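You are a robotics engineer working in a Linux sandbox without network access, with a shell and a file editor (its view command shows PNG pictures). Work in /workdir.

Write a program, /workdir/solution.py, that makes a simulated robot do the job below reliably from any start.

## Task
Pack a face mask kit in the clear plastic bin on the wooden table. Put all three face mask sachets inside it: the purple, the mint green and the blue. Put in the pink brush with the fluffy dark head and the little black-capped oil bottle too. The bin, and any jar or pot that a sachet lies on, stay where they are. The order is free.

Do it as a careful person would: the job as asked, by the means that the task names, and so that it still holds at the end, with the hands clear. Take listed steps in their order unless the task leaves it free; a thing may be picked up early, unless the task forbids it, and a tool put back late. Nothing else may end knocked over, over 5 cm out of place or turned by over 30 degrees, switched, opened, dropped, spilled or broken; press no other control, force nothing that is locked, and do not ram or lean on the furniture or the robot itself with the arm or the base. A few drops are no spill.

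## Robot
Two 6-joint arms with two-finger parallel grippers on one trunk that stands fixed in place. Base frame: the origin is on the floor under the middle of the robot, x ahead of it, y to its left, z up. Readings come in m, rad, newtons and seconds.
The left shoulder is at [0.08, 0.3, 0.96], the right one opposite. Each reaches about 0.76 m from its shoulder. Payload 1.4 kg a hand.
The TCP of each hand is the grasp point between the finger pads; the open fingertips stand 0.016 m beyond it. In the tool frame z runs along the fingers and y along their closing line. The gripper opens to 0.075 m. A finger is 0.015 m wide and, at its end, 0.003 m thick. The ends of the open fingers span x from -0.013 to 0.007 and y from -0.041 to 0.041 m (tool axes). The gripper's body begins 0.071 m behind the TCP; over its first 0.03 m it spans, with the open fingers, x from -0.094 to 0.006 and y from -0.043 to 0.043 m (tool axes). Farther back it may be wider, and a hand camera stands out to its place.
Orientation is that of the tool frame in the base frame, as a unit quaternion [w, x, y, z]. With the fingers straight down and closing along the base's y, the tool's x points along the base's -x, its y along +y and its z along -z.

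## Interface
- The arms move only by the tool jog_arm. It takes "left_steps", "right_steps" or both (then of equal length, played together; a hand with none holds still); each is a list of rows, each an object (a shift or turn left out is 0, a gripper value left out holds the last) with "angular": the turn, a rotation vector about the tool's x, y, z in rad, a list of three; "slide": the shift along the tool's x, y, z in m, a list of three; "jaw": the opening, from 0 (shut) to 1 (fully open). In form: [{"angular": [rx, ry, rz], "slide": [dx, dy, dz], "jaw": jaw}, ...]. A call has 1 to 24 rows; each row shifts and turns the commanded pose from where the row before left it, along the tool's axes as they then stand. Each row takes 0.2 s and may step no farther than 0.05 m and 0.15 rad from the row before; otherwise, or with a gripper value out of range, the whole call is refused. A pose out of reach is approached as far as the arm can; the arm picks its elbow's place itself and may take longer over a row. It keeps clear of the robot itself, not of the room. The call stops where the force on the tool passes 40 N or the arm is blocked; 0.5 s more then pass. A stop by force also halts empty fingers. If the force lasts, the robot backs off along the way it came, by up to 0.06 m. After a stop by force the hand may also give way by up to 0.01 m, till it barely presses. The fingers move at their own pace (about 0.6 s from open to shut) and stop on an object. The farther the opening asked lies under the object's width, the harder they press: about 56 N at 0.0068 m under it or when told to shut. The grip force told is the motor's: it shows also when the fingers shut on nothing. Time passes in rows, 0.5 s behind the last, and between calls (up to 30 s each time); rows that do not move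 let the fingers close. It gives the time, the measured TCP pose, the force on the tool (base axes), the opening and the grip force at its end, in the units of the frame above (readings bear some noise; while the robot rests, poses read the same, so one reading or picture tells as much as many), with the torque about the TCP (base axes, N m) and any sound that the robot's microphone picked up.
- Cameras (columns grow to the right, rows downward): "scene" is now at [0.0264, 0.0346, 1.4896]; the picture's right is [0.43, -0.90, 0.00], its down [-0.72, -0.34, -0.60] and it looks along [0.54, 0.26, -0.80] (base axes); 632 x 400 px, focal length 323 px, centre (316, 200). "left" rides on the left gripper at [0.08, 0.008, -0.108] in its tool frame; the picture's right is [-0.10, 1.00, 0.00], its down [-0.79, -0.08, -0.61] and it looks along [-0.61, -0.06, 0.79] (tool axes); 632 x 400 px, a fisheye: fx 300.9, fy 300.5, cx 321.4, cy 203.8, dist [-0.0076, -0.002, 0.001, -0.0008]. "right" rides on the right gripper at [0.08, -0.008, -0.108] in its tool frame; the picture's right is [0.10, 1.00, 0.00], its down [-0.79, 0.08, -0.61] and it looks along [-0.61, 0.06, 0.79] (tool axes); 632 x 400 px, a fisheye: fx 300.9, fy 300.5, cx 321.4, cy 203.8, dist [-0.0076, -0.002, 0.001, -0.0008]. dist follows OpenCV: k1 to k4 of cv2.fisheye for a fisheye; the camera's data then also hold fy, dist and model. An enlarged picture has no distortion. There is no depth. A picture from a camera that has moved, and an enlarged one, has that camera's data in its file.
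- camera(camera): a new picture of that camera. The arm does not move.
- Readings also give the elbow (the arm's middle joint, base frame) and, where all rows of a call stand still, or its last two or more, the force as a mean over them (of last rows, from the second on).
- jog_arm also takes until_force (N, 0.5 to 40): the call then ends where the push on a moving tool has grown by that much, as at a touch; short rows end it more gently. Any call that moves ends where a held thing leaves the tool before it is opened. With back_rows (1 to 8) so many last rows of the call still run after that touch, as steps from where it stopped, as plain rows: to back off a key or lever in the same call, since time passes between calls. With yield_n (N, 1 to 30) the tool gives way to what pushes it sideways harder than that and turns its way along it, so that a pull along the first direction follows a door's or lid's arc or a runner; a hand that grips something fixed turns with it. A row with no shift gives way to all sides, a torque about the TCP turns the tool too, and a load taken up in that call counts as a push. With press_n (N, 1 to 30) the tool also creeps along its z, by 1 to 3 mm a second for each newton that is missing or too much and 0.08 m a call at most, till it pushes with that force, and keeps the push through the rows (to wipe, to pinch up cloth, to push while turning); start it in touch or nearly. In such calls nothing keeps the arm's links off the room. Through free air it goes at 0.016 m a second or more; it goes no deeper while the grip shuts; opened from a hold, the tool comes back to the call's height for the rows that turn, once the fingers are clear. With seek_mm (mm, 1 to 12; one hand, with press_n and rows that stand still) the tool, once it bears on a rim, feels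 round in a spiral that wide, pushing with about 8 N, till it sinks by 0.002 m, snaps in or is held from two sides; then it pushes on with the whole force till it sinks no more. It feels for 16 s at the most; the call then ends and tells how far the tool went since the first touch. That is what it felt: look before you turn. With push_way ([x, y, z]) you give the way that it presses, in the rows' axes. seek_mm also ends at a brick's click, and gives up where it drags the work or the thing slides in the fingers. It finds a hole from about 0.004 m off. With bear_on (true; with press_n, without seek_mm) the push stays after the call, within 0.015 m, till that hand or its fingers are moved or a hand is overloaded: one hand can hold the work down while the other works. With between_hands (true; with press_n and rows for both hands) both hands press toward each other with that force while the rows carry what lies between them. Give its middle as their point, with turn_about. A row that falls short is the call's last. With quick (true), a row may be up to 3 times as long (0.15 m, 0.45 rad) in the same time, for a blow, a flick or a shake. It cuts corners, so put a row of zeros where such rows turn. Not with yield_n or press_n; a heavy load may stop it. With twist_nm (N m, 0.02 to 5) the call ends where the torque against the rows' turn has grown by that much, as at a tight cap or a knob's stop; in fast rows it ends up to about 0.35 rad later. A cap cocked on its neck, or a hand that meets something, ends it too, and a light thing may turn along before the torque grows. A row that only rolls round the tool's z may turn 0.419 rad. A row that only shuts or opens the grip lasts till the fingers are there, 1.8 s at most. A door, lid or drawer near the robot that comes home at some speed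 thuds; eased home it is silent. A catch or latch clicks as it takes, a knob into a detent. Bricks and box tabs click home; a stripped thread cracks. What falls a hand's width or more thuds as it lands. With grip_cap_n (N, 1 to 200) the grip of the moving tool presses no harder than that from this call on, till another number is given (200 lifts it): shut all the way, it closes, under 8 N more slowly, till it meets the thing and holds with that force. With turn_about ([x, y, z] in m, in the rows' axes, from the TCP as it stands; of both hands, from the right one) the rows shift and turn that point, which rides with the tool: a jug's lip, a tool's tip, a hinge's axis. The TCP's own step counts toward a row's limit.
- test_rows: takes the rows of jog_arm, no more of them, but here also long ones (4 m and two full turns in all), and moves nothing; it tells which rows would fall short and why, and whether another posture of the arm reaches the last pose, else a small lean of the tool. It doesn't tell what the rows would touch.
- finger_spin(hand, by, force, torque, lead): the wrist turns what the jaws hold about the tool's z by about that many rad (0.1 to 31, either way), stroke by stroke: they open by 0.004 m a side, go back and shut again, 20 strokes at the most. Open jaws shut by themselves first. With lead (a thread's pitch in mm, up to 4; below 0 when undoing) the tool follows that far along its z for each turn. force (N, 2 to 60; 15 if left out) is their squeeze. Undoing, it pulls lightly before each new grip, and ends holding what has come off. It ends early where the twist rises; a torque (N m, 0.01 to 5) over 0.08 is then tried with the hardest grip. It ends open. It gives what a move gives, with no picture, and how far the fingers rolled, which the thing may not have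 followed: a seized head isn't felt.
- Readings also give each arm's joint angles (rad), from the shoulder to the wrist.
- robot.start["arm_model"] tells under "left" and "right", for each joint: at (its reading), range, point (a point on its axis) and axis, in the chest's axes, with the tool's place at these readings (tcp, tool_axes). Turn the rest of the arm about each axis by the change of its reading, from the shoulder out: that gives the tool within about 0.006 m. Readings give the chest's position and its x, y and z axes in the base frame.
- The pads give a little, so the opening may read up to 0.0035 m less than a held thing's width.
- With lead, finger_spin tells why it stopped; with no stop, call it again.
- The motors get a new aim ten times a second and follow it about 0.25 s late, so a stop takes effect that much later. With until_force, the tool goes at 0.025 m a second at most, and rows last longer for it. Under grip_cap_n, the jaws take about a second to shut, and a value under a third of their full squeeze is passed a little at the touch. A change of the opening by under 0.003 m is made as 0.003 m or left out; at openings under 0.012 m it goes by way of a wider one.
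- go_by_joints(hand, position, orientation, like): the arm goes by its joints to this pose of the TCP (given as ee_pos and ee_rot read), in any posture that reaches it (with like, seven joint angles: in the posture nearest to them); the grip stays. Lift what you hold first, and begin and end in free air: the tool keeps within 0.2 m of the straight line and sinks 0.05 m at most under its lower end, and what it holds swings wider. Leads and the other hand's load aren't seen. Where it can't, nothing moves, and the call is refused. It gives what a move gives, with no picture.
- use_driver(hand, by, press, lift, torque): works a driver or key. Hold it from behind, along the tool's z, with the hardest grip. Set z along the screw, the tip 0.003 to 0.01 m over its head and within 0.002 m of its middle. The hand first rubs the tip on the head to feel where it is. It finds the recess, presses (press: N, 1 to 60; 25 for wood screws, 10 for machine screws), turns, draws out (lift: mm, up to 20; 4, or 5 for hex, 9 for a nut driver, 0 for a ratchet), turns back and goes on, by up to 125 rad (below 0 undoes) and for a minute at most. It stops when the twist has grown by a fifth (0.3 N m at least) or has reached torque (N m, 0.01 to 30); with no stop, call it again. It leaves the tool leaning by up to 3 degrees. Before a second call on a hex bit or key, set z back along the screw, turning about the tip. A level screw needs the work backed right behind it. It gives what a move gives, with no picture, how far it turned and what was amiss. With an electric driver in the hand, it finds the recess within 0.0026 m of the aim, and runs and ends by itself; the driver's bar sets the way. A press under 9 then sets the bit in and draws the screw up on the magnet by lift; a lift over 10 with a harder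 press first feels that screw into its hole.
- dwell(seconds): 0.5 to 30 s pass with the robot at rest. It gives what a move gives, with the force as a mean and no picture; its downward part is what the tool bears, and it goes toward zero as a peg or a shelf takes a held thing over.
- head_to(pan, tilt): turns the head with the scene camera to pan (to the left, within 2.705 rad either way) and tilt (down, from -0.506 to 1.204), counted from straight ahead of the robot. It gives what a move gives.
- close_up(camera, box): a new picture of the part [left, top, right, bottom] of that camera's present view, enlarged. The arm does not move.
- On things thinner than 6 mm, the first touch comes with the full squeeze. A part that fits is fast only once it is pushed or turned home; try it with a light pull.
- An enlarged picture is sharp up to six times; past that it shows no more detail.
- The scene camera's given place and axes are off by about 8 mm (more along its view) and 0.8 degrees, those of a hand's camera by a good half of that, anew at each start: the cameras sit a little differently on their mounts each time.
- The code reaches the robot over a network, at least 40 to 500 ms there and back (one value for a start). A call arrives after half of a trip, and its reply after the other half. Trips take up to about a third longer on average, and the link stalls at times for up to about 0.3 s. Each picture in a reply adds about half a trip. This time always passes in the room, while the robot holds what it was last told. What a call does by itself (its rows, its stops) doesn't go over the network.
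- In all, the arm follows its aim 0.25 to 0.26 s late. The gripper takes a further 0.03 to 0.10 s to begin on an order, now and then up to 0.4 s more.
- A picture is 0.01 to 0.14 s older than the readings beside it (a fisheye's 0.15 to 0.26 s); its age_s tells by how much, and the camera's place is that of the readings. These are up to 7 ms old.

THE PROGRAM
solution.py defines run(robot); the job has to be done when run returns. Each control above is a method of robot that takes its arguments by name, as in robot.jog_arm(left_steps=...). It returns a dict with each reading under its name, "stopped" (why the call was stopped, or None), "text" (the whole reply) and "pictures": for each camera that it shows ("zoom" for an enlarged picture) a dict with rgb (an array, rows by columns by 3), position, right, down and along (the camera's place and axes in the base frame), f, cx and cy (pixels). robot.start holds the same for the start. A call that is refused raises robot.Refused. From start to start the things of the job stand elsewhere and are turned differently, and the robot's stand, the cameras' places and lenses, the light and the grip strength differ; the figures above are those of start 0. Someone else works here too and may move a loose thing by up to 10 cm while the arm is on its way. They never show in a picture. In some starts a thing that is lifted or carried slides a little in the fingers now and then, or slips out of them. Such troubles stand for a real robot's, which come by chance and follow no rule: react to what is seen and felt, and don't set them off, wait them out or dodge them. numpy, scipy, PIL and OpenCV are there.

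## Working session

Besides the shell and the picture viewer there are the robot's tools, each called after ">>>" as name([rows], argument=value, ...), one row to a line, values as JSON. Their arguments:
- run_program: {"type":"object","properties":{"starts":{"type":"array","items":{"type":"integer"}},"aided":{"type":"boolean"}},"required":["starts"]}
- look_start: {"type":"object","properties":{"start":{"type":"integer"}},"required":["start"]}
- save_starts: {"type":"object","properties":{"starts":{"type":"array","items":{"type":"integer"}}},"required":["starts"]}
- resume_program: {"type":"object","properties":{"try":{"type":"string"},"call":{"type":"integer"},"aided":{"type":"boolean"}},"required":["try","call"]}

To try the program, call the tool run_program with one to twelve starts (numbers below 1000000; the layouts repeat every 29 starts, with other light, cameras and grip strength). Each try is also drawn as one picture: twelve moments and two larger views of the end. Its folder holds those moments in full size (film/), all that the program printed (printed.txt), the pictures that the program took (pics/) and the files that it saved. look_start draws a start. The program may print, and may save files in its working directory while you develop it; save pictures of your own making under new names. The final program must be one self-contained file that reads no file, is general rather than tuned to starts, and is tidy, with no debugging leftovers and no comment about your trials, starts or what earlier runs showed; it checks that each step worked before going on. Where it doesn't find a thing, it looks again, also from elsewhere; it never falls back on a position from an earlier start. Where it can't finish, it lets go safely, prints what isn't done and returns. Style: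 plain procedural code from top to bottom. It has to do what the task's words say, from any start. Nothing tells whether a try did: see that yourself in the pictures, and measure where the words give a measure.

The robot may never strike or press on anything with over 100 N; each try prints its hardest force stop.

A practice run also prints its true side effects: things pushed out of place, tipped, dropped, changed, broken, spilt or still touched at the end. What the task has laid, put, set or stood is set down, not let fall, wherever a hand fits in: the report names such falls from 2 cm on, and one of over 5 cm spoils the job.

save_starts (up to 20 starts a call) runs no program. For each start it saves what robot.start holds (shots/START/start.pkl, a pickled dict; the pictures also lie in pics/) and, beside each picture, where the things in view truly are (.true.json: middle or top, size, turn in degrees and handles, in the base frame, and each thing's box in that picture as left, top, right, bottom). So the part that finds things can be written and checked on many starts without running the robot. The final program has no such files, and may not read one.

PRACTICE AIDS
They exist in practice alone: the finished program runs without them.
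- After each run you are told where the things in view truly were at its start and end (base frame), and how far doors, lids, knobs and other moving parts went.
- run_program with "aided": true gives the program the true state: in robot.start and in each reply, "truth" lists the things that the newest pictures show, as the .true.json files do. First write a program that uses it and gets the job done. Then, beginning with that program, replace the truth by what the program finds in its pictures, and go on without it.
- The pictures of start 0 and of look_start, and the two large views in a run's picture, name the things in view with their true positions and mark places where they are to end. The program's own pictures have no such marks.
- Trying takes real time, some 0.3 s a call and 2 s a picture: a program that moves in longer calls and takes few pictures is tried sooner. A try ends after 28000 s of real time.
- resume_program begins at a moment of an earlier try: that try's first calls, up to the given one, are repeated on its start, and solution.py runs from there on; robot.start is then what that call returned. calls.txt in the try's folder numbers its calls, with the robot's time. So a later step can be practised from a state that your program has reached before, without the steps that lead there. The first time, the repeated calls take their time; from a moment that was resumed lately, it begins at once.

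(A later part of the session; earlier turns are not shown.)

```bash
cd /workdir && cat src/40_see.py
```

```text
# ---------------------------------------------------------------- cameras

# Colours as (log red/green, log blue/green).
TINTS = {"blue": np.array([-0.165, 0.23]), "mint": np.array([-0.18, 0.0]), "purple": np.array([0.125, 0.215])}
GREY = np.array([-0.06, 0.01])
WOOD = np.array([0.07, -0.33])
PINK = np.array([0.34, 0.18])
SACHET_EDGE, SACHET_NORMAL = outline(*SACHET_HALF, 0.012)


def project(cam, points):
    d = points - cam["position"]
    x, y, z = d @ cam["right"], d @ cam["down"], d @ cam["along"]
    if "dist" in cam:
        r = np.hypot(x, y) + 1e-9
        angle = np.arctan2(r, z)
        scale = angle * np.polyval(np.r_[cam["dist"][::-1], 1], angle ** 2) / r
    else:
        scale = 1 / np.maximum(z, 1e-3)
    return np.stack([cam["cx"] + cam["f"] * x * scale, cam["cy"] + cam.get("fy", cam["f"]) * y * scale], -1)


def rays(cam, pixels):
    x = (pixels[..., 0] - cam["cx"]) / cam["f"]
    y = (pixels[..., 1] - cam["cy"]) / cam.get("fy", cam["f"])
    z = np.ones_like(x)
    if "dist" in cam:
        angle = r = np.hypot(x, y) + 1e-9
        for _ in range(4):
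            angle = r / np.polyval(np.r_[cam["dist"][::-1], 1], angle ** 2)
        x, y, z = x * np.sin(angle) / r, y * np.sin(angle) / r, np.cos(angle)
    d = np.stack([x, y, z], -1) @ np.array([cam["right"], cam["down"], cam["along"]])
    return d / np.linalg.norm(d, axis=-1, keepdims=True)


def on_plane(cam, pixels, z):
    d = rays(cam, np.asarray(pixels, float))
    return cam["position"] + d * ((z - cam["position"][2]) / np.minimum(d[..., 2], -1e-3))[..., None]


def read_at(image, pixels):
    flat = pixels.reshape(-1 if pixels.ndim > 2 else 1, pixels.shape[-2], 2).astype(np.float32)
    return cv2.remap(image, flat[..., 0], flat[..., 1], cv2.INTER_LINEAR).reshape(pixels.shape[:-1] + image.shape[2:])


def shifted(cam, shift, turn, about):
    return dict(cam, position=about + shift + turn @ (cam["position"] - about),
                **{axis: turn @ cam[axis] for axis in ("right", "down", "along")})


def remounted(cam, fix):
    """The camera moved by a shift and a turn that are given in its own axes."""
    axes = np.column_stack([cam["right"], cam["down"], cam["along"]])
    return shifted(cam, axes @ fix[:3], rot(axes @ fix[3:]), cam["position"])


def arm_corrected(hand, cam, q, fix):
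    """A hand camera where it really is: fix holds joint offsets, a shift and the mount's error."""
    (p0, p1), (a, b) = chain(hand, np.array([q, q + fix[:6]]))[:2]
    return shifted(remounted(cam, fix[9:]), p1 - p0 + fix[6:9], b @ a.T, p0)


def developed(picture, camera):
    """A picture with its brightness and its colours, freed of the camera's cast."""
    cam = dict(picture)
    logs = np.log(cv2.GaussianBlur(cam["rgb"].astype(np.float32), (0, 0), 1.2) + 1)
    tint = logs[..., [0, 2]] - logs[..., 1:2]
    cam["light"] = np.exp(logs).mean(2)
    if camera not in S["cast"]:
        grey = (np.abs(tint - GREY).max(2) < 0.09) & (cam["light"] > 30)
        if grey.sum() > 8000:
            S["cast"][camera] = np.median(tint[grey], 0) - GREY
    cam["tint"] = (tint - S["cast"].get(camera, 0)).astype(np.float32)
    cam["free"] = np.ones(cam["light"].shape, np.uint8)
    return cam


def aim_head(point):
    d = np.asarray(point) - [0.0, 0.0, 1.49]
    tilt = np.clip(np.arctan2(-d[2], np.hypot(d[0], d[1])), 0.3, 1.15)
    S["robot"].head_to(pan=float(np.arctan2(d[1], d[0])), tilt=float(tilt))
    S["view"] = developed(S["robot"].camera(camera="scene")["pictures"]["scene"], "scene")


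def zoom(point, half, raw=False):
    """An enlarged head picture that reaches half (m) above and below a point."""
    for turned in (False, True):
        view = S["view"]
        height, width = view["light"].shape
        u, v = project(view, np.asarray(point))
        b = max(half * view["f"] / max((point - view["position"]) @ view["along"], 0.2), height / 12)
        a = b * width / height
        if turned or (0.8 * b < u < width - 0.8 * b and 0.8 * b < v < height - 0.8 * b):
            break
        aim_head(point)
    a, b = min(a, width / 2), min(b, height / 2)
    u, v = np.clip(u, a, width - a), np.clip(v, b, height - b)
    box = [int(u - a), int(v - b), int(u + a), int(v + b)]
    cam = developed(S["robot"].close_up(camera="scene", box=box)["pictures"]["zoom"], "scene")
    return cam if raw else remounted(cam, S["head_fix"])


def hand_picture(hand, raw=False):
    """A picture of the hand's camera at rest, with the gripper and the lens's rim masked."""
    S["reading"] = S["robot"].dwell(seconds=0.5)
    cam = developed(S["robot"].camera(camera=hand)["pictures"][hand], hand)
    tcp, axes = chain(hand, joints(hand))[:2]
    spheres = hand_spheres(gap_of(hand))
    for side in (1, -1):
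        finger = spheres[(spheres[:, 3] == 0) & (side * spheres[:, 1] > 0), :3]
        inner = finger * [1, 0, 1] + [0, side * gap_of(hand) / 2, 0]
        pixels = project(cam, tcp + np.vstack([finger, inner]) @ axes.T)
        cv2.fillConvexPoly(cam["free"], cv2.convexHull(pixels.astype(np.int32)), 0)
    body = np.array(list(itertools.product((0.007, -0.1), (-0.05, 0.0, 0.05), (-0.068, -0.1))))
    cv2.fillConvexPoly(cam["free"], cv2.convexHull(project(cam, tcp + body @ axes.T).astype(np.int32)), 0)
    v, u = np.indices(cam["free"].shape)
    cam["free"][rays(cam, np.dstack([u, v])) @ cam["along"] < 0.5] = 0
    cam["free"] = cv2.erode(cam["free"], np.ones((25, 25), np.uint8))
    return cam if raw else arm_corrected(hand, cam, joints(hand), S["arm_fix"][hand])


def blobs(mask, least=20):
    """The pixel lists of a mask's connected parts, the largest first."""
    count, labels, stats, _ = cv2.connectedComponentsWithStats(mask.astype(np.uint8))
    order = sorted(range(1, count), key=lambda i: -stats[i, cv2.CC_STAT_AREA])
    return [np.argwhere(labels == i)[:, ::-1] for i in order[:40] if stats[i, cv2.CC_STAT_AREA] >= least]


def opened(mask, size=3):
    return cv2.morphologyEx(mask.astype(np.uint8), cv2.MORPH_OPEN, np.ones((size, size), np.uint8))


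def in_reach(point):
    return 0.2 < point[0] < 0.95 and min(np.linalg.norm((point - shoulder(hand))[:2]) for hand in SIDE) < 0.85


# ---------------------------------------------------------------- seeing sachets

def colour_map(cam, name):
    """From 0 to 1: how much more a pixel looks like this sachet than like anything else."""
    others = [tint for key, tint in TINTS.items() if key != name] + [GREY, WOOD, (GREY + WOOD) / 2, PINK]
    own = np.linalg.norm(cam["tint"] - TINTS[name], axis=2)
    other = np.min([np.linalg.norm(cam["tint"] - tint, axis=2) for tint in others], 0)
    value = np.clip(0.5 + (other - own) / 0.08, 0, 1) * np.clip((0.25 - own) / 0.05, 0, 1)
    return (value * (cam["light"] > 20)).astype(np.float32)


def sachet_edges(cam, inside, sachet, reach):
    """Look for the sachet's edge across its expected outline: indices, pixels found, normals."""
    expected = project(cam, placed(SACHET_EDGE, *sachet))
    along = project(cam, placed(SACHET_EDGE + 0.002 * SACHET_NORMAL[:, ::-1] * [1, -1], *sachet)) - expected
    along /= np.linalg.norm(along, axis=1, keepdims=True) + 1e-9
    normal = along[:, ::-1] * [1, -1]
    outward = project(cam, placed(SACHET_EDGE + 0.002 * SACHET_NORMAL, *sachet)) - expected
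    normal *= np.sign((normal * outward).sum(1))[:, None]
    steps = np.arange(-reach - 4, reach + 4.1, 0.5)
    across = expected[:, None] + steps[:, None] * normal[:, None]
    colour, within = [np.mean([read_at(image, across + k * along[:, None]) for k in range(-2, 3)], 0)
                      for image in (cam["rgb"].astype(np.float32), inside)]
    slope = np.linalg.norm(cv2.filter2D(colour, -1, np.float32([[-1, -2, -3, -3, -2, 0, 2, 3, 3, 2, 1]])), axis=2)
    leaving = within[:, 1:-15] - within[:, 15:-1]
    rows = np.arange(len(expected))
    j = (slope[:, 8:-8] * np.clip(leaving, 0, 1)).argmax(1)
    good = leaving[rows, j] > 0.35
    j += 8
    for _ in range(3):
        j += np.argmax([slope[rows, j - 1], slope[rows, j], slope[rows, j + 1]], 0) - 1
    a, b, c = slope[rows, j - 1], slope[rows, j], slope[rows, j + 1]
    offset = steps[j] + 0.5 * np.clip(0.5 * (a - c) / np.minimum(a - 2 * b + c, -1e-6), -1, 1)
    found = expected + offset[:, None] * normal
    good &= read_at(cv2.erode(cam["free"], np.ones((9, 9), np.uint8), borderValue=0), found) > 0
    return np.flatnonzero(good), found[good], normal[good]


def edge_misfit(cam, sachet, edges):
    index, found, normal = edges
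    return ((project(cam, placed(SACHET_EDGE[index], *sachet)) - found) * normal).sum(1)


def fit_sachet(cam, name, guess, height_play):
    """Fit the sachet's outline: (x, y, yaw, z), the share of the outline that fits, the edges."""
    inside = colour_map(cam, name)
    pose, play = np.array(guess, float), np.array([0.05, 0.05, 0.5, height_play])
    for reach in (20, 8, 3, 2):
        edges = sachet_edges(cam, inside, pose, reach)
        fit = least_squares(lambda p: np.r_[edge_misfit(cam, p, edges), (p - guess) / play], pose,
                            loss="soft_l1" if reach > 8 else "cauchy", f_scale=max(reach / 4, 0.7),
                            x_scale=[0.01, 0.01, 0.1, min(height_play, 0.01)])
        pose = fit.x
    return pose, (np.abs(fit.fun[:-4]) < 1.5).sum() / len(SACHET_EDGE), edges


def sachet_guesses(cam, name, z):
    """Rough poses of the patches in this sachet's colour, the likeliest first."""
    guesses = []
    mask = cv2.morphologyEx(opened(colour_map(cam, name) * cam["free"] > 0.5), cv2.MORPH_CLOSE, np.ones((5, 5)))
    for pixels in blobs(mask, 60):
        points = on_plane(cam, pixels, z)
        (x, y), (a, b), angle = cv2.minAreaRect(points[:, :2].astype(np.float32))
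        misfit = abs(np.log((max(a, b) + 1e-6) / 0.158)) + abs(np.log((min(a, b) + 1e-6) / 0.115))
        if misfit < 1.2 and in_reach(np.array([x, y, z])):
            guesses.append((misfit, np.array([x, y, np.radians(angle + 90 * (b > a)), z])))
    return [pose for _, pose in sorted(guesses, key=lambda guess: guess[0])]


def find_sachet(name, cam, raw=False):
    """Find a sachet in a wide picture and measure it in an enlarged one: pose, picture, edges."""
    z = np.mean(SACHET_HEIGHTS)
    for rough in sachet_guesses(cam, name, z)[:3]:
        close = zoom(rough[[0, 1, 3]], 0.11, raw)
        for guess in sachet_guesses(close, name, z)[:1]:
            pose, share, edges = fit_sachet(close, name, guess, 0.1)
            if share > 0.6 and TABLE - 0.04 < pose[3] < TABLE + 0.15:
                return pose, close, edges
    return None


# ---------------------------------------------------------------- calibration

def calibrate_head(sightings):
    """Fit the head camera's mount and the sachets' poses to the sachets' known size and heights."""
    start = np.array([pose for pose, _, _ in sightings.values()])
    spread = np.array([0.005, 0.005, 0.008, 0.01, 0.01, 0.01])

    def fit(poses, height_play):
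        def misfit(x):
            now = x[6:].reshape(-1, 4)
            parts = [edge_misfit(remounted(cam, x[:6]), pose, edges)
                     for pose, (_, cam, edges) in zip(now, sightings.values())]
            return np.concatenate(parts + [0.3 * x[:6] / spread, (now[:, 3] - poses[:, 3]) / height_play])
        return least_squares(misfit, np.r_[np.zeros(6), poses.ravel()], loss="soft_l1", f_scale=0.5, x_scale=0.01).x

    poses = fit(start, 1.0)[6:].reshape(-1, 4)
    levels = np.array(SACHET_HEIGHTS + (TABLE + SACHET_THICK / 2,))
    common = min(np.arange(-0.03, 0.03, 0.001),
                 key=lambda dz: np.abs(poses[:, 3:] + dz - levels).min(1).sum() + 0.3 * abs(dz))
    poses[:, 3] = levels[np.abs(poses[:, 3:] + common - levels).argmin(1)]
    x = fit(poses, 1e-5)
    S["head_fix"] = x[:6]
    for name, pose in zip(sightings, x[6:].reshape(-1, 4)):
        S["things"][name] = pose
        if pose[3] > TABLE + 0.02:
            S["things"][name + " support"] = pose[[0, 1, 3]] - 0.003 * UP


def match_sachets(hand, raw):
    """Match the known sachets' outlines in a hand picture whose camera may be degrees off."""
    cam = arm_corrected(hand, raw, joints(hand), S["arm_fix"][hand])
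    tcp = tool(hand)[0]
    sachets = {name: S["things"][name] for name in TINTS if name in S["things"]}
    maps = {name: colour_map(cam, name) * cam["free"] for name in sachets}

    def moved(x):
        return shifted(cam, x[:3], rot(x[3:]), tcp)

    def overlap(x):
        trial = moved(x)
        return sum(read_at(maps[name], project(trial, placed(SACHET_EDGE + d * SACHET_NORMAL, *pose))).sum() * sign
                   for name, pose in sachets.items() for d, sign in ((-0.006, 1), (-0.02, 1), (0.006, -1)))

    turns = np.arange(-0.15, 0.151, 0.015)
    x = max((np.r_[0, 0, 0, a * cam["right"] + b * cam["down"]] for a in turns for b in turns), key=overlap)
    for reach in (12, 6, 3, 2):
        seen = [(pose, sachet_edges(moved(x), maps[name], pose, reach)) for name, pose in sachets.items()]
        seen = [(pose, edges) for pose, edges in seen if len(edges[0]) > 25]
        if not seen:
            break
        x = least_squares(lambda x: np.concatenate([edge_misfit(moved(x), *pair) for pair in seen]
                                                   + [x[:3] / 0.03, x[3:] / 0.15]),
                          x, loss="cauchy", f_scale=max(reach / 4, 0.7), x_scale=[0.01] * 3 + [0.05] * 3).x
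    return seen


def fit_arm(hand):
    """Fit joint offsets, shift and camera mount to all of this arm's views; gives the median misfit."""
    spread = np.array([0.02, 0.03, 0.03, 0.08, 0.04, 0.05] + [0.02] * 3 + [0.003, 0.003, 0.005] + [0.006] * 3)

    def misfit(x):
        parts = [x]
        for raw, q, seen in S["views"][hand]:
            cam = arm_corrected(hand, raw, q, x * spread)
            parts += [edge_misfit(cam, *pair)[::3] for pair in seen]
        return np.concatenate(parts)

    x = least_squares(misfit, S["arm_fix"][hand] / spread, loss="soft_l1", f_scale=2.0, max_nfev=15).x
    fit = least_squares(misfit, x, loss="cauchy", f_scale=1.5, max_nfev=15)
    S["arm_fix"][hand] = fit.x * spread
    return np.median(np.abs(fit.fun[len(spread):]))


def viewing_postures(hand, count, rng):
    """Joint readings, as unlike each other as can be, from which the hand camera sees a sachet."""
    targets = np.array([S["things"][name][[0, 1, 3]] for name in TINTS if name in S["things"]])
    n = 4000
    axes = rot(rng.uniform(-1.3, 1.3, (n, 1)) * UP) @ rot(rng.uniform(1.85, np.pi, (n, 1)) * [0, 1, 0]) \
        @ rot(rng.uniform(-np.pi, np.pi, (n, 1)) * UP)
    look = np.einsum("nij,nj->ni", axes, np.column_stack([np.full(n, -0.28), rng.uniform(-0.4, 0.4, n), np.ones(n)]))
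    look /= np.linalg.norm(look, axis=1, keepdims=True)
    tcp = targets[rng.integers(len(targets), size=n)] - look * rng.uniform(0.23, 0.3, (n, 1)) - axes @ [0.08, 0, -0.108]
    q, margin = solve(hand, tcp, axes)
    spheres = hand_spheres(FULL_GAP)
    lowest = (tcp[:, 2:] + axes[:, 2] @ spheres[:, :3].T - spheres[:, 3]).min(1)
    q = q[(margin > 0.12) & (look[:, 2] < -0.55) & (lowest > SACHET_HEIGHTS[1] + 0.04) & (tcp[:, 2] < 1.08)]
    chosen = []
    for _ in range(min(count, len(q))):
        apart = np.min([np.linalg.norm((q - other) * [1.5, 1.5, 1, 1, 1, 0.5], axis=1)
                        for other in chosen or [q.mean(0)]], 0)
        chosen.append(q[apart.argmax()])
    return chosen


def calibrate_arm(hand):
    """Look at the sachets from many postures until the arm's errors are known."""
    rng = np.random.default_rng(0)
    for count in (8, 5, 5):
        postures = viewing_postures(hand, count, rng)
        while postures:
            nearest = np.argmin([np.abs(q - joints(hand)).max() for q in postures])
            swing(hand, postures.pop(nearest), room=0.04)
            raw = hand_picture(hand, raw=True)
            seen = match_sachets(hand, raw)
            if seen:
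                S["views"][hand].append((raw, joints(hand), seen))
        if len(S["views"][hand]) >= 6 and fit_arm(hand) < 1.2:
            S["calibrated"].add(hand)
            return
    raise Failed(f"the {hand} arm could not be calibrated")


# ---------------------------------------------------------------- seeing the bin

def ridge_maps(cam):
    """Second derivatives of the picture, scaled so that the bin's thin dark lines stand out."""
    red = cam["rgb"][..., 0].astype(np.float32)
    sigma = max(0.9, 0.0016 * cam["f"] / 0.8)
    smooth = cv2.GaussianBlur(red, (0, 0), sigma) / (cv2.GaussianBlur(red, (0, 0), 8 * sigma) + 5)
    return np.dstack([cv2.Sobel(smooth, -1, *order, ksize=3) * sigma ** 2 / 4 for order in ((2, 0), (1, 1), (0, 2))])


def plane_ridges(cam, maps, points):
    """At points of a level plane: quadratic forms that give the curvature across a line of any heading."""
    pixels = project(cam, points)
    (xu, xv), (yu, yv) = [np.moveaxis(project(cam, points + d) - pixels, -1, 0) for d in 0.002 * np.eye(3)[:2]]
    uu, uv, vv = np.moveaxis(read_at(maps, pixels), -1, 0)
    pairs = ((xu, xv, xu, xv), (xu, xv, yu, yv), (yu, yv, yu, yv))
    curve = [uu * av * bv - uv * (au * bv + av * bu) + vv * au * bu for au, av, bu, bv in pairs]
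    return np.float32(curve), np.float32([au * bu + av * bv for au, av, bu, bv in pairs])


def line_strength(curve, metric, yaw):
    """From -1 to 1: how much of a dark line runs through each point in this heading."""
    mix = np.float32([np.cos(yaw) ** 2, np.sin(2 * yaw), np.sin(yaw) ** 2])
    return np.tanh(np.tensordot(mix, curve, 1) / (0.03 * np.tensordot(mix, metric, 1) + 1e-9))


def bin_sides(cam, maps, pose):
    """The line strength on each of the rim's and the foot's four sides."""
    strengths = []
    for shape, z in ((BIN_RIM, BIN_TOP - 0.001), (BIN_FOOT, TABLE + 0.0015)):
        points, normals = outline(*shape, 0.004)
        forms = plane_ridges(cam, maps, placed(points, *pose, z))
        lines = line_strength(*forms, pose[2]), line_strength(*forms, pose[2] + np.pi / 2)
        strengths += [lines[side[1] == 0][(normals == side).all(1)].mean() for side in ((1, 0), (0, 1), (-1, 0), (0, -1))]
    return np.array(strengths)


def search_bin(cam, middle, radius, yaws):
    """The best fit of the bin's rim and foot round a place: pose and the strength of its rim."""
    maps, step = ridge_maps(cam), 0.002
    cells = np.arange(-radius - 0.11, radius + 0.11, step)
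    grid = np.dstack(np.meshgrid(cells, cells))
    levels = []
    for shape, z, weight in ((BIN_RIM, BIN_TOP - 0.001, 1), (BIN_FOOT, TABLE + 0.0015, 0.5)):
        levels.append((shape, weight, *plane_ridges(cam, maps, placed(grid, middle[0], middle[1], 0, z))))
    found = []
    for yaw in yaws:
        score = 0
        turned = (placed(grid, -cells[0], -cells[0], yaw, 0)[..., :2] / step).astype(np.float32)
        for (half_x, half_y, corner), weight, curve, metric in levels:
            for axis, (half, length) in enumerate(((half_y, half_x), (half_x, half_y))):
                line = read_at(line_strength(curve, metric, yaw + axis * np.pi / 2), turned)
                size = 2 * int((length - corner) / step) + 1
                line = cv2.blur(cv2.dilate(line, np.ones((1, 2) if axis else (2, 1))), (1, size) if axis else (size, 1))
                a, b = [np.roll(line, sign * round(half / step), axis) for sign in (1, -1)]
                score = score + weight * (a + b + 2 * np.minimum(a, b))
        score[np.hypot(grid[..., 0], grid[..., 1]) > radius] = -9
        best = np.unravel_index(score.argmax(), score.shape)
        found.append((score[best], np.r_[placed(grid[best], middle[0], middle[1], yaw, 0)[:2], yaw]))
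    results = []
    for _, pose in sorted(found, key=lambda pair: -pair[0])[:3]:
        fit = minimize(lambda p: -bin_sides(cam, maps, p) @ ([1] * 4 + [0.5] * 4), pose, method="Nelder-Mead",
                       options={"initial_simplex": pose + np.vstack([np.zeros(3), np.diag([0.002, 0.002, 0.02])]),
                                "xatol": 2e-4, "fatol": 1e-3})
        results.append((fit.fun, fit.x))
    pose = min(results, key=lambda pair: pair[0])[1]
    return pose, np.sort(bin_sides(cam, maps, pose)[:4])


def find_bin(cam):
    """Find the bin in a wide picture and measure it in an enlarged one."""
    middle = on_plane(cam, np.array(cam["light"].shape[::-1]) / 2, BIN_TOP)
    rough = search_bin(cam, middle, 0.36, np.radians(np.arange(0, 180, 3)))[0]
    return measure_bin(rough)


def measure_bin(rough):
    close = zoom(np.r_[rough[:2], TABLE + 0.04], 0.15)
    pose, sides = search_bin(close, rough, 0.03, rough[2] + np.radians(np.arange(-12, 13, 2)))
    return pose if sides[1] > 0.35 else None


# ---------------------------------------------------------------- seeing the brush and the bottle

def relative_light(cam):
    """Brightness against that of the surroundings."""
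    small = cv2.resize(np.clip(cam["light"], 0, 255).astype(np.uint8), None, fx=0.25, fy=0.25, interpolation=cv2.INTER_AREA)
    around = cv2.medianBlur(cv2.dilate(small, np.ones((5, 5), np.uint8)), 31)
    return cam["light"] / (cv2.resize(around, cam["light"].shape[::-1]).astype(np.float32) + 1)


def see_brush(cam, rest=TABLE):
    """The brush's middle and its axis towards the head, from its pink handle and dark head."""
    z = rest + 0.0085
    light = relative_light(cam)
    pink = (np.linalg.norm(cam["tint"] - PINK, axis=2) < 0.15) & (cam["tint"][..., 0] > 0.23) & (light > 0.4)
    found = []
    for pixels in blobs(cv2.morphologyEx(opened(pink, 2) * cam["free"], cv2.MORPH_CLOSE, np.ones((5, 5))), 40):
        points = on_plane(cam, pixels, z)
        middle = points.mean(0)
        axis = np.linalg.svd(points - middle, full_matrices=False)[2][0]
        length = np.ptp((points - middle) @ axis)
        width = np.ptp(np.percentile((points - middle) @ np.cross(UP, axis), [3, 97]))
        if not (0.05 < length < 0.115 and 0.005 < width < 0.028 and in_reach(middle)):
            continue
        for ahead in (axis, -axis):
            joint = middle + ahead * np.percentile((points - middle) @ ahead, 99)
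            tuft = project(cam, joint + np.linspace(0.04, 0.07, 8)[:, None] * ahead + 0.007 * UP)
            ferrule = project(cam, joint + np.linspace(0.006, 0.026, 8)[:, None] * ahead + 0.003 * UP)
            dark = ((read_at(light, tuft) < 0.55) & (read_at(cam["tint"], tuft)[:, 0] > 0.05)).mean()
            gold = (read_at(cam["tint"], ferrule)[:, 1] < -0.2).mean()
            if dark > 0.4:
                found.append((dark + 0.5 * gold - 10 * abs(length - 0.092), joint - 0.009 * ahead + 0.0015 * UP, ahead))
    if not found:
        return None
    _, middle, ahead = max(found, key=lambda option: option[0])
    return middle, ahead + 0.065 * UP


def see_caps(cam, z):
    """Middles of the black blobs that have the size of the bottle's cap at this height."""
    light = relative_light(cam)
    black = (light < 0.47) & (cam["tint"][..., 0] < 0.13) & (np.abs(cam["tint"][..., 1] + 0.05) < 0.27)
    caps = []
    for pixels in blobs(cv2.morphologyEx(opened(black) * cam["free"], cv2.MORPH_CLOSE, np.ones((5, 5))), 40):
        hull = cv2.convexHull(pixels.astype(np.int32))
        moments = cv2.moments(hull)
        middle = on_plane(cam, np.array([moments["m10"], moments["m01"]]) / max(moments["m00"], 1), z)
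        ray = middle - cam["position"]
        distance = np.linalg.norm(ray)
        steep = abs(ray[2]) / distance
        side = np.cross(ray, UP) + 1e-6
        axes = [0.01 * v / np.linalg.norm(v) for v in (side, np.cross(side, ray))]
        scale = abs(np.linalg.det(project(cam, middle + np.array(axes)) - project(cam, middle))) / 1e-4
        expected = scale * (np.pi * 0.012 ** 2 * steep + 0.024 * 0.018 * np.sqrt(1 - steep ** 2))
        misfit = abs(np.log(max(moments["m00"], 1) / expected)) + 2 * max(0, 0.85 - len(pixels) / max(moments["m00"], 1))
        if misfit < 0.55 and in_reach(middle):
            caps.append((misfit, middle))
    return [middle for _, middle in sorted(caps, key=lambda cap: cap[0])]


def see_bottle(cam, rest=TABLE):
    """The middle and axis of the standing bottle: a black cap over a label or glass, on the wood."""
    for cap in see_caps(cam, rest + 0.074):
        body = cap - np.linspace(0.03, 0.065, 12)[:, None, None] * UP + np.linspace(-0.01, 0.01, 5)[:, None] * cam["right"]
        ring = cap - 0.074 * UP + 0.035 * heading(np.linspace(0, 2 * np.pi, 24))
        label = (read_at(cam["tint"], project(cam, body))[..., 1] > -0.15).mean()
        wood = (np.linalg.norm(read_at(cam["tint"], project(cam, ring)) - WOOD, axis=1) < 0.15).mean()
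        if label > 0.3 and wood > 0.35:
            return cap - (0.074 - BOTTLE_HEIGHT / 2) * UP, UP
    return None
```

```bash
cd /workdir && cat src/50_plan.py src/60_solids.py
```

```text
# ---------------------------------------------------------------- planning for sachets

PINCH_DEPTH = 0.015      # from the sachet's edge to the TCP
PINCH_GAP = 0.034
RELEASE_GAP = 0.016
FREE_LENGTH = 2 * SACHET_HALF[0] - PINCH_DEPTH
DROOP = 0.6


def pinch_axes(skew, sign):
    """Tool axes in the frame (along, across, face) of the sachet's held end."""
    z = heading(skew)
    return np.column_stack([np.cross(sign * UP, z), sign * UP, z])


def hanging(pitch):
    """Points (ahead, up) along a sachet that hangs from a pinch of this pitch."""
    t = (np.arange(8) + 0.5) / 8
    angle = pitch + (np.pi / 2 - pitch) * DROOP * (1 - (1 - t) ** 3)
    return np.cumsum(np.column_stack([np.cos(angle), -np.sin(angle)]), 0) * FREE_LENGTH / 8


def pick_path(sachet, end, pitch, grip):
    """Tool poses: above, before the edge, at the pinch, peeling off, lifted."""
    skew, sign, offset = grip
    level = frame(sachet[2] + end)
    axes = frame(sachet[2] + end, pitch) @ pinch_axes(skew, sign)
    pinch = np.array([sachet[0], sachet[1], sachet[3]]) + level @ [PINCH_DEPTH - SACHET_HALF[0], offset, 0.002]
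    back = -0.05 * level @ heading(skew / 2)
    lifted = 0.018 * level[:, 0] + (0.035 - hanging(pitch)[-1, 1]) * UP
    tcp = pinch + np.array([back + 0.085 * UP, back, 0 * back, 0.006 * level[:, 0] + 0.05 * UP, lifted])
    return tcp, np.array([axes] * len(tcp))


def lay_path(end, flip, twist, first_pitch, last_pitch, height, grip):
    """Tool poses: over the bin, past the rim, far end on the floor, draping (3), drawn out.

    The hanging end passes the rim twisted, which leaves it more room at both sides.
    """
    skew, sign, offset = grip
    x, y, yaw = S["things"]["bin"]
    floor = BIN_FLOOR + 0.004 * (len(S["packed"]) + 0.5)
    tip = hanging(first_pitch)[-1]
    first = np.array([0.066 - tip[0], floor - tip[1]])
    last = np.array([-0.052 + 0.5 * (height - 0.035), floor + height])
    steps = [(0.035, twist, -tip[0], z - tip[1], first_pitch) for z in (BIN_TOP + 0.035, BIN_TOP - 0.022)]
    for t in (0.0, 1 / 3, 2 / 3, 1.0):
        u, z = first + (last - first) * [np.sin(t * np.pi / 2), t]
        steps.append((0.0, 0.0, u, z, first_pitch + (last_pitch - first_pitch) * t))
    steps.append((0.0, 0.0, last[0] - 0.006, last[1] + 0.06, last_pitch))
    held = np.diag([1.0, flip, flip]) @ pinch_axes(skew, sign)
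    tcp = [[x, y, 0] + pivot * heading(yaw + end) + frame(yaw + end + turn) @ [u, flip * offset, z]
           for pivot, turn, u, z, _ in steps]
    return np.array(tcp), np.array([frame(yaw + end + turn, pitch) @ held for _, turn, _, _, pitch in steps])


def best_lay(hand, grip):
    """The cheapest way to lay a sachet in this grip: its cost and its parameters."""
    ways = list(itertools.product((0, np.pi), (1, -1), (-0.45, 0.45), np.radians([35, 55]),
                                  np.radians([55, 66, 77]), (0.032, 0.044, 0.056)))
    tcp, axes = map(np.array, zip(*[lay_path(*way, grip) for way in ways]))
    cost = tightness(*rate(hand, tcp, axes, RELEASE_GAP, skip=S["packed"]))
    cost += [1.5 * (flip < 0) + 0.3 * (first < 0.7) + 40 * (height - 0.032) + 0.3 * abs(last - 1.15)
             for _, flip, _, first, last, height in ways]
    return cost.min(), ways[cost.argmin()]


def plan_sachet(name):
    """The hand, the grip and the way of picking with which a sachet is best taken and laid."""
    sachet = S["things"][name]
    grips = list(itertools.product(np.radians([-45, -30, -15, 0, 15, 30, 45]), (1, -1),
                                   (-0.03, -0.015, 0.0, 0.015, 0.03)))
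    picks = list(itertools.product((0, np.pi), np.radians([13, 19, 25, 31, 37, 43])))
    tcp, axes = map(np.array, zip(*[pick_path(sachet, *pick, grip) for grip in grips for pick in picks]))
    effort = np.array([(skew / 0.7) ** 2 + 0.5 * (offset / 0.03) ** 2 + 1.2 * ((pitch - 0.22) / 0.4) ** 2
                       for skew, _, offset in grips for _, pitch in picks])
    options = []
    for hand in SIDE:
        room, margin = rate(hand, tcp, axes, PINCH_GAP, skip=(name, name + " support"))
        cost = (tightness(room, margin) + effort).reshape(len(grips), -1)
        options += [(row.min(), hand, grip, picks[row.argmin()]) for grip, row in zip(grips, cost)]
    best = (np.inf, None, None, None)
    for cost, hand, grip, pick in sorted(options, key=lambda option: option[0]):
        if cost + 0.4 >= best[0]:
            break
        best = min(best, (cost + best_lay(hand, grip)[0], hand, grip, pick), key=lambda option: option[0])
    return best


# ---------------------------------------------------------------- planning for the brush and the bottle

TAKE_GAP = {"brush": 0.045, "bottle": 0.062}
LEAVE_GAP = {"brush": 0.028, "bottle": 0.046}
TAKE_HEIGHT = {"brush": 0.0175, "bottle": 0.04}     # of the TCP over what the thing rests on
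CARRY = 0.125


def top_grip(yaw, lean, sign):
    """Tool axes that point down, lean towards a heading and close across it."""
    z = heading(yaw) * np.sin(lean) - UP * np.cos(lean)
    y = sign * heading(yaw + np.pi / 2)
    return np.column_stack([np.cross(y, z), y, z])


def column_path(name, spot, axes):
    """Tool poses from high over a spot on a surface down to the height of the grip."""
    tcp = spot + (TAKE_HEIGHT[name] + np.array([[CARRY], [0.06], [0.025], [0.0]])) * UP
    return tcp, np.array([axes] * len(tcp))


def best_of(hand, name, ways, gap):
    """Of ways (spot, axes, effort) to reach down: the least cost and that way."""
    tcp, axes = map(np.array, zip(*[column_path(name, *way[:2]) for way in ways]))
    cost = tightness(*rate(hand, tcp, axes, gap, (name,), tips_free=True)) + [way[2] for way in ways]
    return cost.min(), ways[cost.argmin()]


def best_take(hand, name, grip):
    middle, axis = S["things"][name]
    yaws = [np.arctan2(axis[1], axis[0])] if name == "brush" else np.radians(np.arange(0, 360, 15))
    ways = [(np.r_[middle[:2], TABLE], top_grip(yaw, *grip), 0.0) for yaw in yaws]
    return best_of(hand, name, ways, TAKE_GAP[name])


def best_set_down(hand, name, grip):
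    """The cheapest free place and turn for the brush or the bottle on the sachets in the bin."""
    x, y, yaw = S["things"]["bin"]
    rest = np.array([x, y, BIN_FLOOR + 0.0035 * sum(other in TINTS for other in S["packed"])])
    ways = []
    if name == "brush":
        for side, end, roll in itertools.product((1, -1), (0, np.pi), (0, 0.3, -0.3, 0.55, -0.55)):
            axes = rot(roll * heading(yaw)) @ top_grip(yaw + end, *grip)
            ways.append((rest + 0.026 * side * heading(yaw + np.pi / 2), axes, 2 * abs(roll)))
    else:
        for u, v in itertools.product((-0.035, 0.0, 0.035), (-0.026, 0.026)):
            spot = rest + frame(yaw) @ [u, v, 0]
            if obstacle_distance(spot + 0.02 * UP, (name,)) > 0.019:
                ways += [(spot, top_grip(turn, *grip), 3 * abs(u)) for turn in yaw + np.radians(np.arange(0, 360, 30))]
    return best_of(hand, name, ways, LEAVE_GAP[name]) if ways else (np.inf, None)


def plan_solid(name):
    """The hand and the grip (lean, sign) with which the brush or the bottle is best taken and set down."""
    leans = [0, 15, -15, 30, -30, 42, -42] if name == "brush" else [0, 15, 30, 42]
    best = (np.inf, None, None)
    for lean, sign, hand in itertools.product(np.radians(leans), (1, -1), SIDE):
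        cost = 1.5 * abs(lean)
        if cost < best[0]:
            cost += best_take(hand, name, (lean, sign))[0]
        if cost < best[0]:
            cost += best_set_down(hand, name, (lean, sign))[0]
        if cost < best[0]:
            best = (cost, hand, (lean, sign))
    return best
```

```bash
cd /workdir && cat src/70_job.py dev/wrap.py build.sh exp.sh
```

```text
# ---------------------------------------------------------------- the job

SACHET_SQUEEZE = 5.0
SOLID_SQUEEZE = 40.0


def shut(hand, squeeze):
    jog(hand, [{"jaw": 0.0}, {}, {}, {}], grip_cap_n=squeeze)


def check_hold(hand, least):
    if gap_of(hand) < least:
        raise Failed("the fingers are empty")


def pack_sachet(name):
    cost, hand, grip, pick = plan_sachet(name)
    if hand is None:
        raise Failed("no way to take it was found")
    set_gap(hand, PINCH_GAP)
    tcp, axes = pick_path(S["things"][name], *pick, grip)
    swing(hand, solve(hand, tcp[0], axes[0])[0])
    sachet, share, _ = fit_sachet(hand_picture(hand), name, S["things"][name], 1e-4)
    if share < 0.45 or np.linalg.norm((sachet - S["things"][name])[:3] * [1, 1, 0.08]) > 0.012:
        raise Failed("it has moved")
    tcp, axes = pick_path(sachet, *pick, grip)
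    straight(hand, tcp[1], axes[1])
    settle(hand, tcp[1], axes[1], 0.004)
    hand_picture(hand)
    straight(hand, tcp[2], axes[2], 0.05)
    settle(hand, tcp[2], axes[2], 0.003)
    shut(hand, SACHET_SQUEEZE)
    check_hold(hand, 0.0007)
    at, turned = tool(hand)
    level = frame(sachet[2] + pick[0], pick[1])
    grip = (np.arctan2(*(level.T @ turned[:, 2])[1::-1]), grip[1], (at[:2] - sachet[:2]) @ level[:2, 1])
    del S["things"][name]
    straight(hand, tcp[3:], axes[3:], 0.07)
    check_hold(hand, 0.0007)
    held(hand, name, grip)
    hand_picture(hand)
    load = {"name": name, "grip": grip}
    way = best_lay(hand, grip)[1]
    note('way', _fmt(way))
    tcp, axes = lay_path(*way, grip)
    swing(hand, solve(hand, tcp[0], axes[0])[0], load)
    settle(hand, tcp[0], axes[0], 0.003)
    check_hold(hand, 0.0007)
    held(hand, name, grip)
    search_bin(hand_picture(hand), S["things"]["bin"], 0.03, S["things"]["bin"][2] + np.radians(np.arange(-12, 13, 2)))
    straight(hand, tcp[1], axes[1], 0.06)
    held(hand, name, grip)
    straight(hand, tcp[2], axes[2], 0.06)
    held(hand, name, grip)
    hand_picture(hand)
    straight(hand, tcp[3:6], axes[3:6], 0.06)
    settle(hand, tcp[5], axes[5], 0.004)
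    held(hand, name, grip)
    set_gap(hand, RELEASE_GAP)
    straight(hand, tcp[6], axes[6], 0.05)
    S["packed"].append(name)
    straight(hand, tcp[6] + 0.06 * UP, axes[6])
    park(hand)


def pack_solid(name):
    cost, hand, grip = plan_solid(name)
    if hand is None:
        raise Failed("no way to take it was found")
    set_gap(hand, TAKE_GAP[name])
    tcp, axes = column_path(name, *best_take(hand, name, grip)[1][:2])
    swing(hand, solve(hand, tcp[0], axes[0])[0])
    seen = (see_brush if name == "brush" else see_bottle)(hand_picture(hand))
    if seen is None or np.linalg.norm(seen[0] - S["things"][name][0]) > 0.015:
        raise Failed("it has moved")
    S["things"][name] = seen
    if name == "brush":
        tcp, axes = column_path(name, *best_take(hand, name, grip)[1][:2])
    else:
        tcp, axes = column_path(name, np.r_[seen[0][:2], TABLE], axes[0])
    near = 2 if name == "brush" else 1
    straight(hand, tcp[near], axes[near], 0.08)
    settle(hand, tcp[near], axes[near])
    hand_picture(hand)
    straight(hand, tcp[3], axes[3], 0.05)
    settle(hand, tcp[3], axes[3])
    shut(hand, SOLID_SQUEEZE)
    check_hold(hand, 0.008)
    middle, axis = S["things"].pop(name)
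    at, turned = tool(hand)
    offset = (middle - at) @ turned * [1, 0, 1]
    straight(hand, tcp[0], axes[0], 0.08)
    check_hold(hand, 0.008)
    held(hand, name, offset)
    hand_picture(hand)
    points = np.array([a + t * (b - a) - r * UP for a, b, r in capsules(name, (middle, axis)) for t in (0, 0.5, 1)])
    spot, down, _ = best_set_down(hand, name, grip)[1]
    tcp, axes = column_path(name, spot, down)
    tcp += (middle[2] - TABLE - TAKE_HEIGHT[name]) * UP - down @ offset
    swing(hand, solve(hand, tcp[0], axes[0])[0], {"name": name, "points": (points - at) @ turned})
    settle(hand, tcp[0], axes[0], 0.003)
    check_hold(hand, 0.008)
    held(hand, name, offset)
    search_bin(hand_picture(hand), S["things"]["bin"], 0.03, S["things"]["bin"][2] + np.radians(np.arange(-12, 13, 2)))
    straight(hand, tcp[2], axes[2], 0.07)
    settle(hand, tcp[2], axes[2], 0.003)
    straight(hand, tcp[3], axes[3], 0.04)
    settle(hand, tcp[3], axes[3], 0.003)
    held(hand, name, offset)
    set_gap(hand, LEAVE_GAP[name])
    straight(hand, tcp[0], axes[0], 0.07)
    S["packed"].append(name)
    S["things"][name] = (tcp[3] + down @ offset, down @ turned.T @ axis)
    park(hand)


def look_for(name):
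    middle = np.mean([S["home"][other][:2] for other in TINTS], 0)
    wide = zoom(np.r_[middle[0] - 0.1, middle[1], TABLE], 0.3)
    if name in TINTS:
        found = find_sachet(name, wide)
        return None if found is None else found[0]
    see = see_brush if name == "brush" else see_bottle
    rough = see(wide)
    return None if rough is None else see(zoom(rough[0], 0.12))


def run(robot):
    S.clear()
    S.update(robot=robot, reading=robot.start, things={}, packed=[], cast={}, head_fix=np.zeros(6), calibrated=set(),
             arm_fix={hand: np.zeros(15) for hand in SIDE}, views={hand: [] for hand in SIDE})
    for hand in SIDE:
        tcp, axes = tool(hand)
        straight(hand, tcp + 0.09 * UP, axes, 0.2)
        park(hand)
    aim_head([0.52, 0.12, TABLE])
    calibrate_head({name: find_sachet(name, S["view"], raw=True) for name in TINTS})
    S["home"] = dict(S["things"])
    note('things', _fmt(S["things"]))
    middle = np.mean([S["things"][name][:2] for name in TINTS], 0)
    wide = zoom(np.r_[middle[0] - 0.1, middle[1], TABLE], 0.28)
    S["things"]["bin"] = find_bin(wide)
    for name, see in (("brush", see_brush), ("bottle", see_bottle)):
        rough = see(wide)
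        S["things"][name] = see(zoom(rough[0], 0.12))
    for hand in ("right", "left"):
        calibrate_arm(hand)
        park(hand)
    for name in list(TINTS) + ["brush", "bottle"]:
        for attempt in range(3):
            try:
                (pack_sachet if name in TINTS else pack_solid)(name)
            except Failed as failure:
                note('FAILED', S["robot"].n, name, failure)
                for hand in SIDE:
                    if np.abs(joints(hand) - PARK[hand]).max() > 0.2:
                        hand_picture(hand)
                        set_gap(hand, max(gap_of(hand) + 0.01, 0.03))
                        tcp, axes = tool(hand)
                        if tcp[2] < 0.95:
                            straight(hand, tcp + 0.07 * UP - 0.03 * axes[:, 2], axes)
                        park(hand)
            found = measure_bin(S["things"]["bin"])
            if found is None:
                found = find_bin(zoom(np.r_[middle[0] - 0.1, middle[1], TABLE], 0.28))
            if found is not None:
                S["things"]["bin"] = found
            if name in S["packed"]:
                break
            found = look_for(name)
            if found is None or (name in TINTS and found[3] < 0.83):
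                break
            S["things"][name] = found
            if name in TINTS:
                found[3] = S["home"][name][3]
                S["things"][name + " support"] = found[[0, 1, 3]] - 0.003 * UP
    print("not packed:", [name for name in list(TINTS) + ["brush", "bottle"] if name not in S["packed"]])


# ---- development only: log calls and truth
import pickle as _pickle, time as _time, traceback as _tb
_LOG=[]
_out=open('log.txt','w')
def note(*a):
    _out.write(' '.join((np.array2string(v,precision=4,suppress_small=True,max_line_width=400) if isinstance(v,np.ndarray) else f'{v:.4g}' if isinstance(v,float) else str(v)) for v in a)+'\n'); _out.flush()
class _Spy:
    def __init__(s,r): s._r=r; s.start=r.start; s.Refused=r.Refused; s.n=0; s.last={}
    def __getattr__(s,k):
        f=getattr(s._r,k)
        def g(**kw):
            r=f(**kw); s.n+=1
            st=[fr.name for fr in _tb.extract_stack()[:-1]]; st=st[st.index('run')+1:] if 'run' in st else st
            _LOG.append((s.n,k,'>'.join(st[-5:]),{a:b for a,b in r.items() if a not in('pictures','text')}))
            ex=[l for l in r['text'].split('\n') if not l.startswith(('left_','right_','clock','chest','head','left joints','right joints','taken')) and 'times; it has' not in l]
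            if ex or r['stopped']: note(f'#{s.n}',k,'>'.join(st[-4:]),r.get('clock'),r['stopped'],ex)
            return r
        return g
def _trace(name,show=lambda a,r:r):
    f=globals().get(name)
    if f is None: return
    def g(*a,**k):
        r=f(*a,**k); note(f'#{S["robot"].n}',name,[v for v in a if isinstance(v,str)],np.array2string(np.array(r),precision=4,suppress_small=True) if isinstance(r,(float,np.ndarray)) else _fmt(show(a,r))); return r
    globals()[name]=g
def _fmt(v):
    if isinstance(v,(tuple,list)): return '('+', '.join(map(_fmt,v))+')'
    if isinstance(v,dict): return '{'+', '.join(f'{k}:{_fmt(x)}' for k,x in v.items() if k not in('points',))+'}'
    if isinstance(v,np.ndarray): return np.array2string(v,precision=4,suppress_small=True,max_line_width=400) if v.size<20 else '[..]'
    return f'{v:.4g}' if isinstance(v,float) else str(v)
_trace('fit_arm',lambda a,r:(r,))
_trace('fit_sachet',lambda a,r:r[:2])
for _n in ('search_bin','see_brush','see_bottle','plan_sachet','plan_solid','best_set_down','sachet_in_bin','measure_held','see_loose_sachet','brush_in_bin','bottle_in_bin'): _trace(_n)
_run=run
def run(robot):
    spy=_Spy(robot); t=_time.process_time()
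    try: _run(spy)
    except Exception: note(_tb.format_exc()); raise
    finally:
        note('cpu',_time.process_time()-t,'fix',_fmt(S.get('arm_fix')),_fmt(S.get('head_fix')))
        _pickle.dump((robot.start.get('truth'),_LOG,{k:v for k,v in S.items() if k in('arm_fix','head_fix','things','cast','packed')}),open('log.pkl','wb'))

def held(hand,name,grip):
    p,A=tool(hand); key={'brush':'brush','bottle':'bottle'}.get(name,'sachet')
    c=[t for t in S['reading'].get('truth',[]) if key in t['name'] and np.linalg.norm(np.array(t['centre'])-p)<0.13]
    if c:
        t=max(c,key=lambda t:t['centre'][2])
        note(f'#{S["robot"].n} held',name,_fmt(grip),'tcp',p,'gap',gap_of(hand),'rel',(np.array(t['centre'])-p)@A,t['centre'],t.get('corners',(t.get('yaw'),t.get('tilt'))))
    else: note(f'#{S["robot"].n} held',name,'no truth',gap_of(hand))
#!/bin/bash
cd /workdir; cat src/*.py > solution.py
[ "$1" = final ] || cat dev/wrap.py >> solution.py
python3 -m py_compile solution.py && wc -l solution.py
#!/bin/bash
# usage: exp.sh run_for_state experiment.py
cd /workdir; cat src/*.py > solution.py
python3 - "$1" >> solution.py <<'P'
import pickle,sys,numpy as np
St=pickle.load(open(f'runs/{sys.argv[1]}/log.pkl','rb'))[2]
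np.set_printoptions(precision=8,floatmode='maxprec')
print('\nfrom numpy import array, float32\n_ST=',repr({k:St[k] for k in('arm_fix','head_fix','cast')}))
print('''
def restore(robot,things):
    S.clear()
    S.update(robot=robot, reading=robot.start, things=things, packed=[], calibrated=set(SIDE), views={h: [] for h in SIDE}, **_ST)
    S["reading"]=robot.dwell(seconds=0.5)
def report(hand,label=''):
    p,A=tool(hand)
    note(label,'tcp',p,'z',A[:,2],'x',A[:,0],'gap',gap_of(hand))
    for t in S["reading"].get('truth',[]):
        if ('sachet' in t['name'] or 'bin' in t['name']) and np.linalg.norm(np.array(t['centre'])-p)<0.14:
            note('     ',t['name'][-6:],t['centre'],t.get('corners',(t.get('yaw'),t.get('tilt'))),t.get('top_z'))
''')
P
cat "$2" dev/wrap.py >> solution.py; python3 -m py_compile solution.py
```

```bash
cd /workdir && cat t12.py mont.py tr3.py && python3 mont.py m.png 3 1.8 $(python3 t12.py 016_start2:154 016_start5:154 016_start9:161 016_start19:158 016_start7:184 016_start11:164 016_start12:178 016_start19:194 016_start8:13)
```

```text
import pickle,sys,glob,json,numpy as np,cv2
# montage of hand pictures by call stack
def pics(run):
    T0,L,St=pickle.load(open(f'runs/{run}/log.pkl','rb'))
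    fs=sorted(f for f in glob.glob(f'runs/{run}/pics/*.png') if '/000_' not in f)
    cs=[(n,k,st) for n,k,st,r in L if k in('camera','close_up')]
    assert len(fs)==len(cs),(len(fs),len(cs))
    return {n:(f,st) for f,(n,k,st) in zip(fs,cs)}
if __name__=='__main__':
    print(' '.join(pics(a.split(':')[0])[int(a.split(':')[1])][0] for a in sys.argv[1:]))
import sys,numpy as np,cv2
# usage: mont.py out cols gain files...
out,cols,g=sys.argv[1],int(sys.argv[2]),float(sys.argv[3]); ims=[cv2.imread(f) for f in sys.argv[4:]]
H=max(i.shape[0] for i in ims);W=max(i.shape[1] for i in ims)
rows=-(-len(ims)//cols); M=np.zeros((rows*H,cols*W,3),np.uint8)
for k,(i,f) in enumerate(zip(ims,sys.argv[4:])):
    i=np.clip(i*g,0,255).astype(np.uint8); cv2.putText(i,f.split('/')[-1][:-4],(4,14),0,0.45,(0,255,255),1)
    M[k//cols*H:k//cols*H+i.shape[0],k%cols*W:k%cols*W+i.shape[1]]=i
cv2.imwrite(out,M)
import pickle,sys,glob,numpy as np
for f in sorted(glob.glob('src/*.py')): exec(open(f).read())
np.set_printoptions(precision=0,suppress=True,linewidth=250)
# truth of things in the bin, in the bin's frame (mm), call by call
T0,L,St=pickle.load(open(f'runs/{sys.argv[1]}/log.pkl','rb')); S.update(St)
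lo=int(sys.argv[2]) if len(sys.argv)>2 else 0; hi=int(sys.argv[3]) if len(sys.argv)>3 else 999
b=[t for n,k,st,r in L for t in r.get('truth',[]) if 'bin' in t['name']][0]; B=(b['centre'][0],b['centre'][1],np.radians(b['yaw']+90))
mine=St['things']['bin']; last=None
def loc(p,B=B): u,v=local(np.array(p),*B); return '(%.0f,%.0f,%.0f)'%(u*1e3,v*1e3,(p[2]-0.803)*1e3)
if np.cos(mine[2]-B[2])<0: mine=mine+[0,0,np.pi]
for n,k,st,r in L:
    if 'left_joint angles' in r: S['reading']=r
    if not lo<=n<=hi: continue
    o=[]
    for t in r.get('truth',[]):
        u,v=local(np.array(t['centre']),*B)
        if abs(u)<0.11 and abs(v)<0.08 and t['name']!='lid':
            if 'bin' in t['name']:
                if np.hypot(u,v)>0.002 or t.get('tilt'): o.append('BIN'+loc(t['centre'])+f"t{t.get('tilt')}")
            else: o.append(t['name'][-6:-3]+loc(t['centre'])+(' top%.0f'%((t['top_z']-0.803)*1e3) if 'top_z' in t else f" t{t.get('tilt')}")+(' '+''.join(loc(c) for c in t['corners']) if 'corners' in t and len(sys.argv)>4 else ''))
    h=[h for h in SIDE if np.linalg.norm(tool(h)[0][:2]-B[:2])<0.13]
    if o and o!=last and k!='camera': print(n,'>'.join(st.split('>')[-4:])[-26:].replace('>follow>jog','').ljust(16),*(['tcp'+loc(tool(h[0])[0],mine),'g%.1f'%(gap_of(h[0])*1e3)] if h else []),'|',' '.join(o)); last=o
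```

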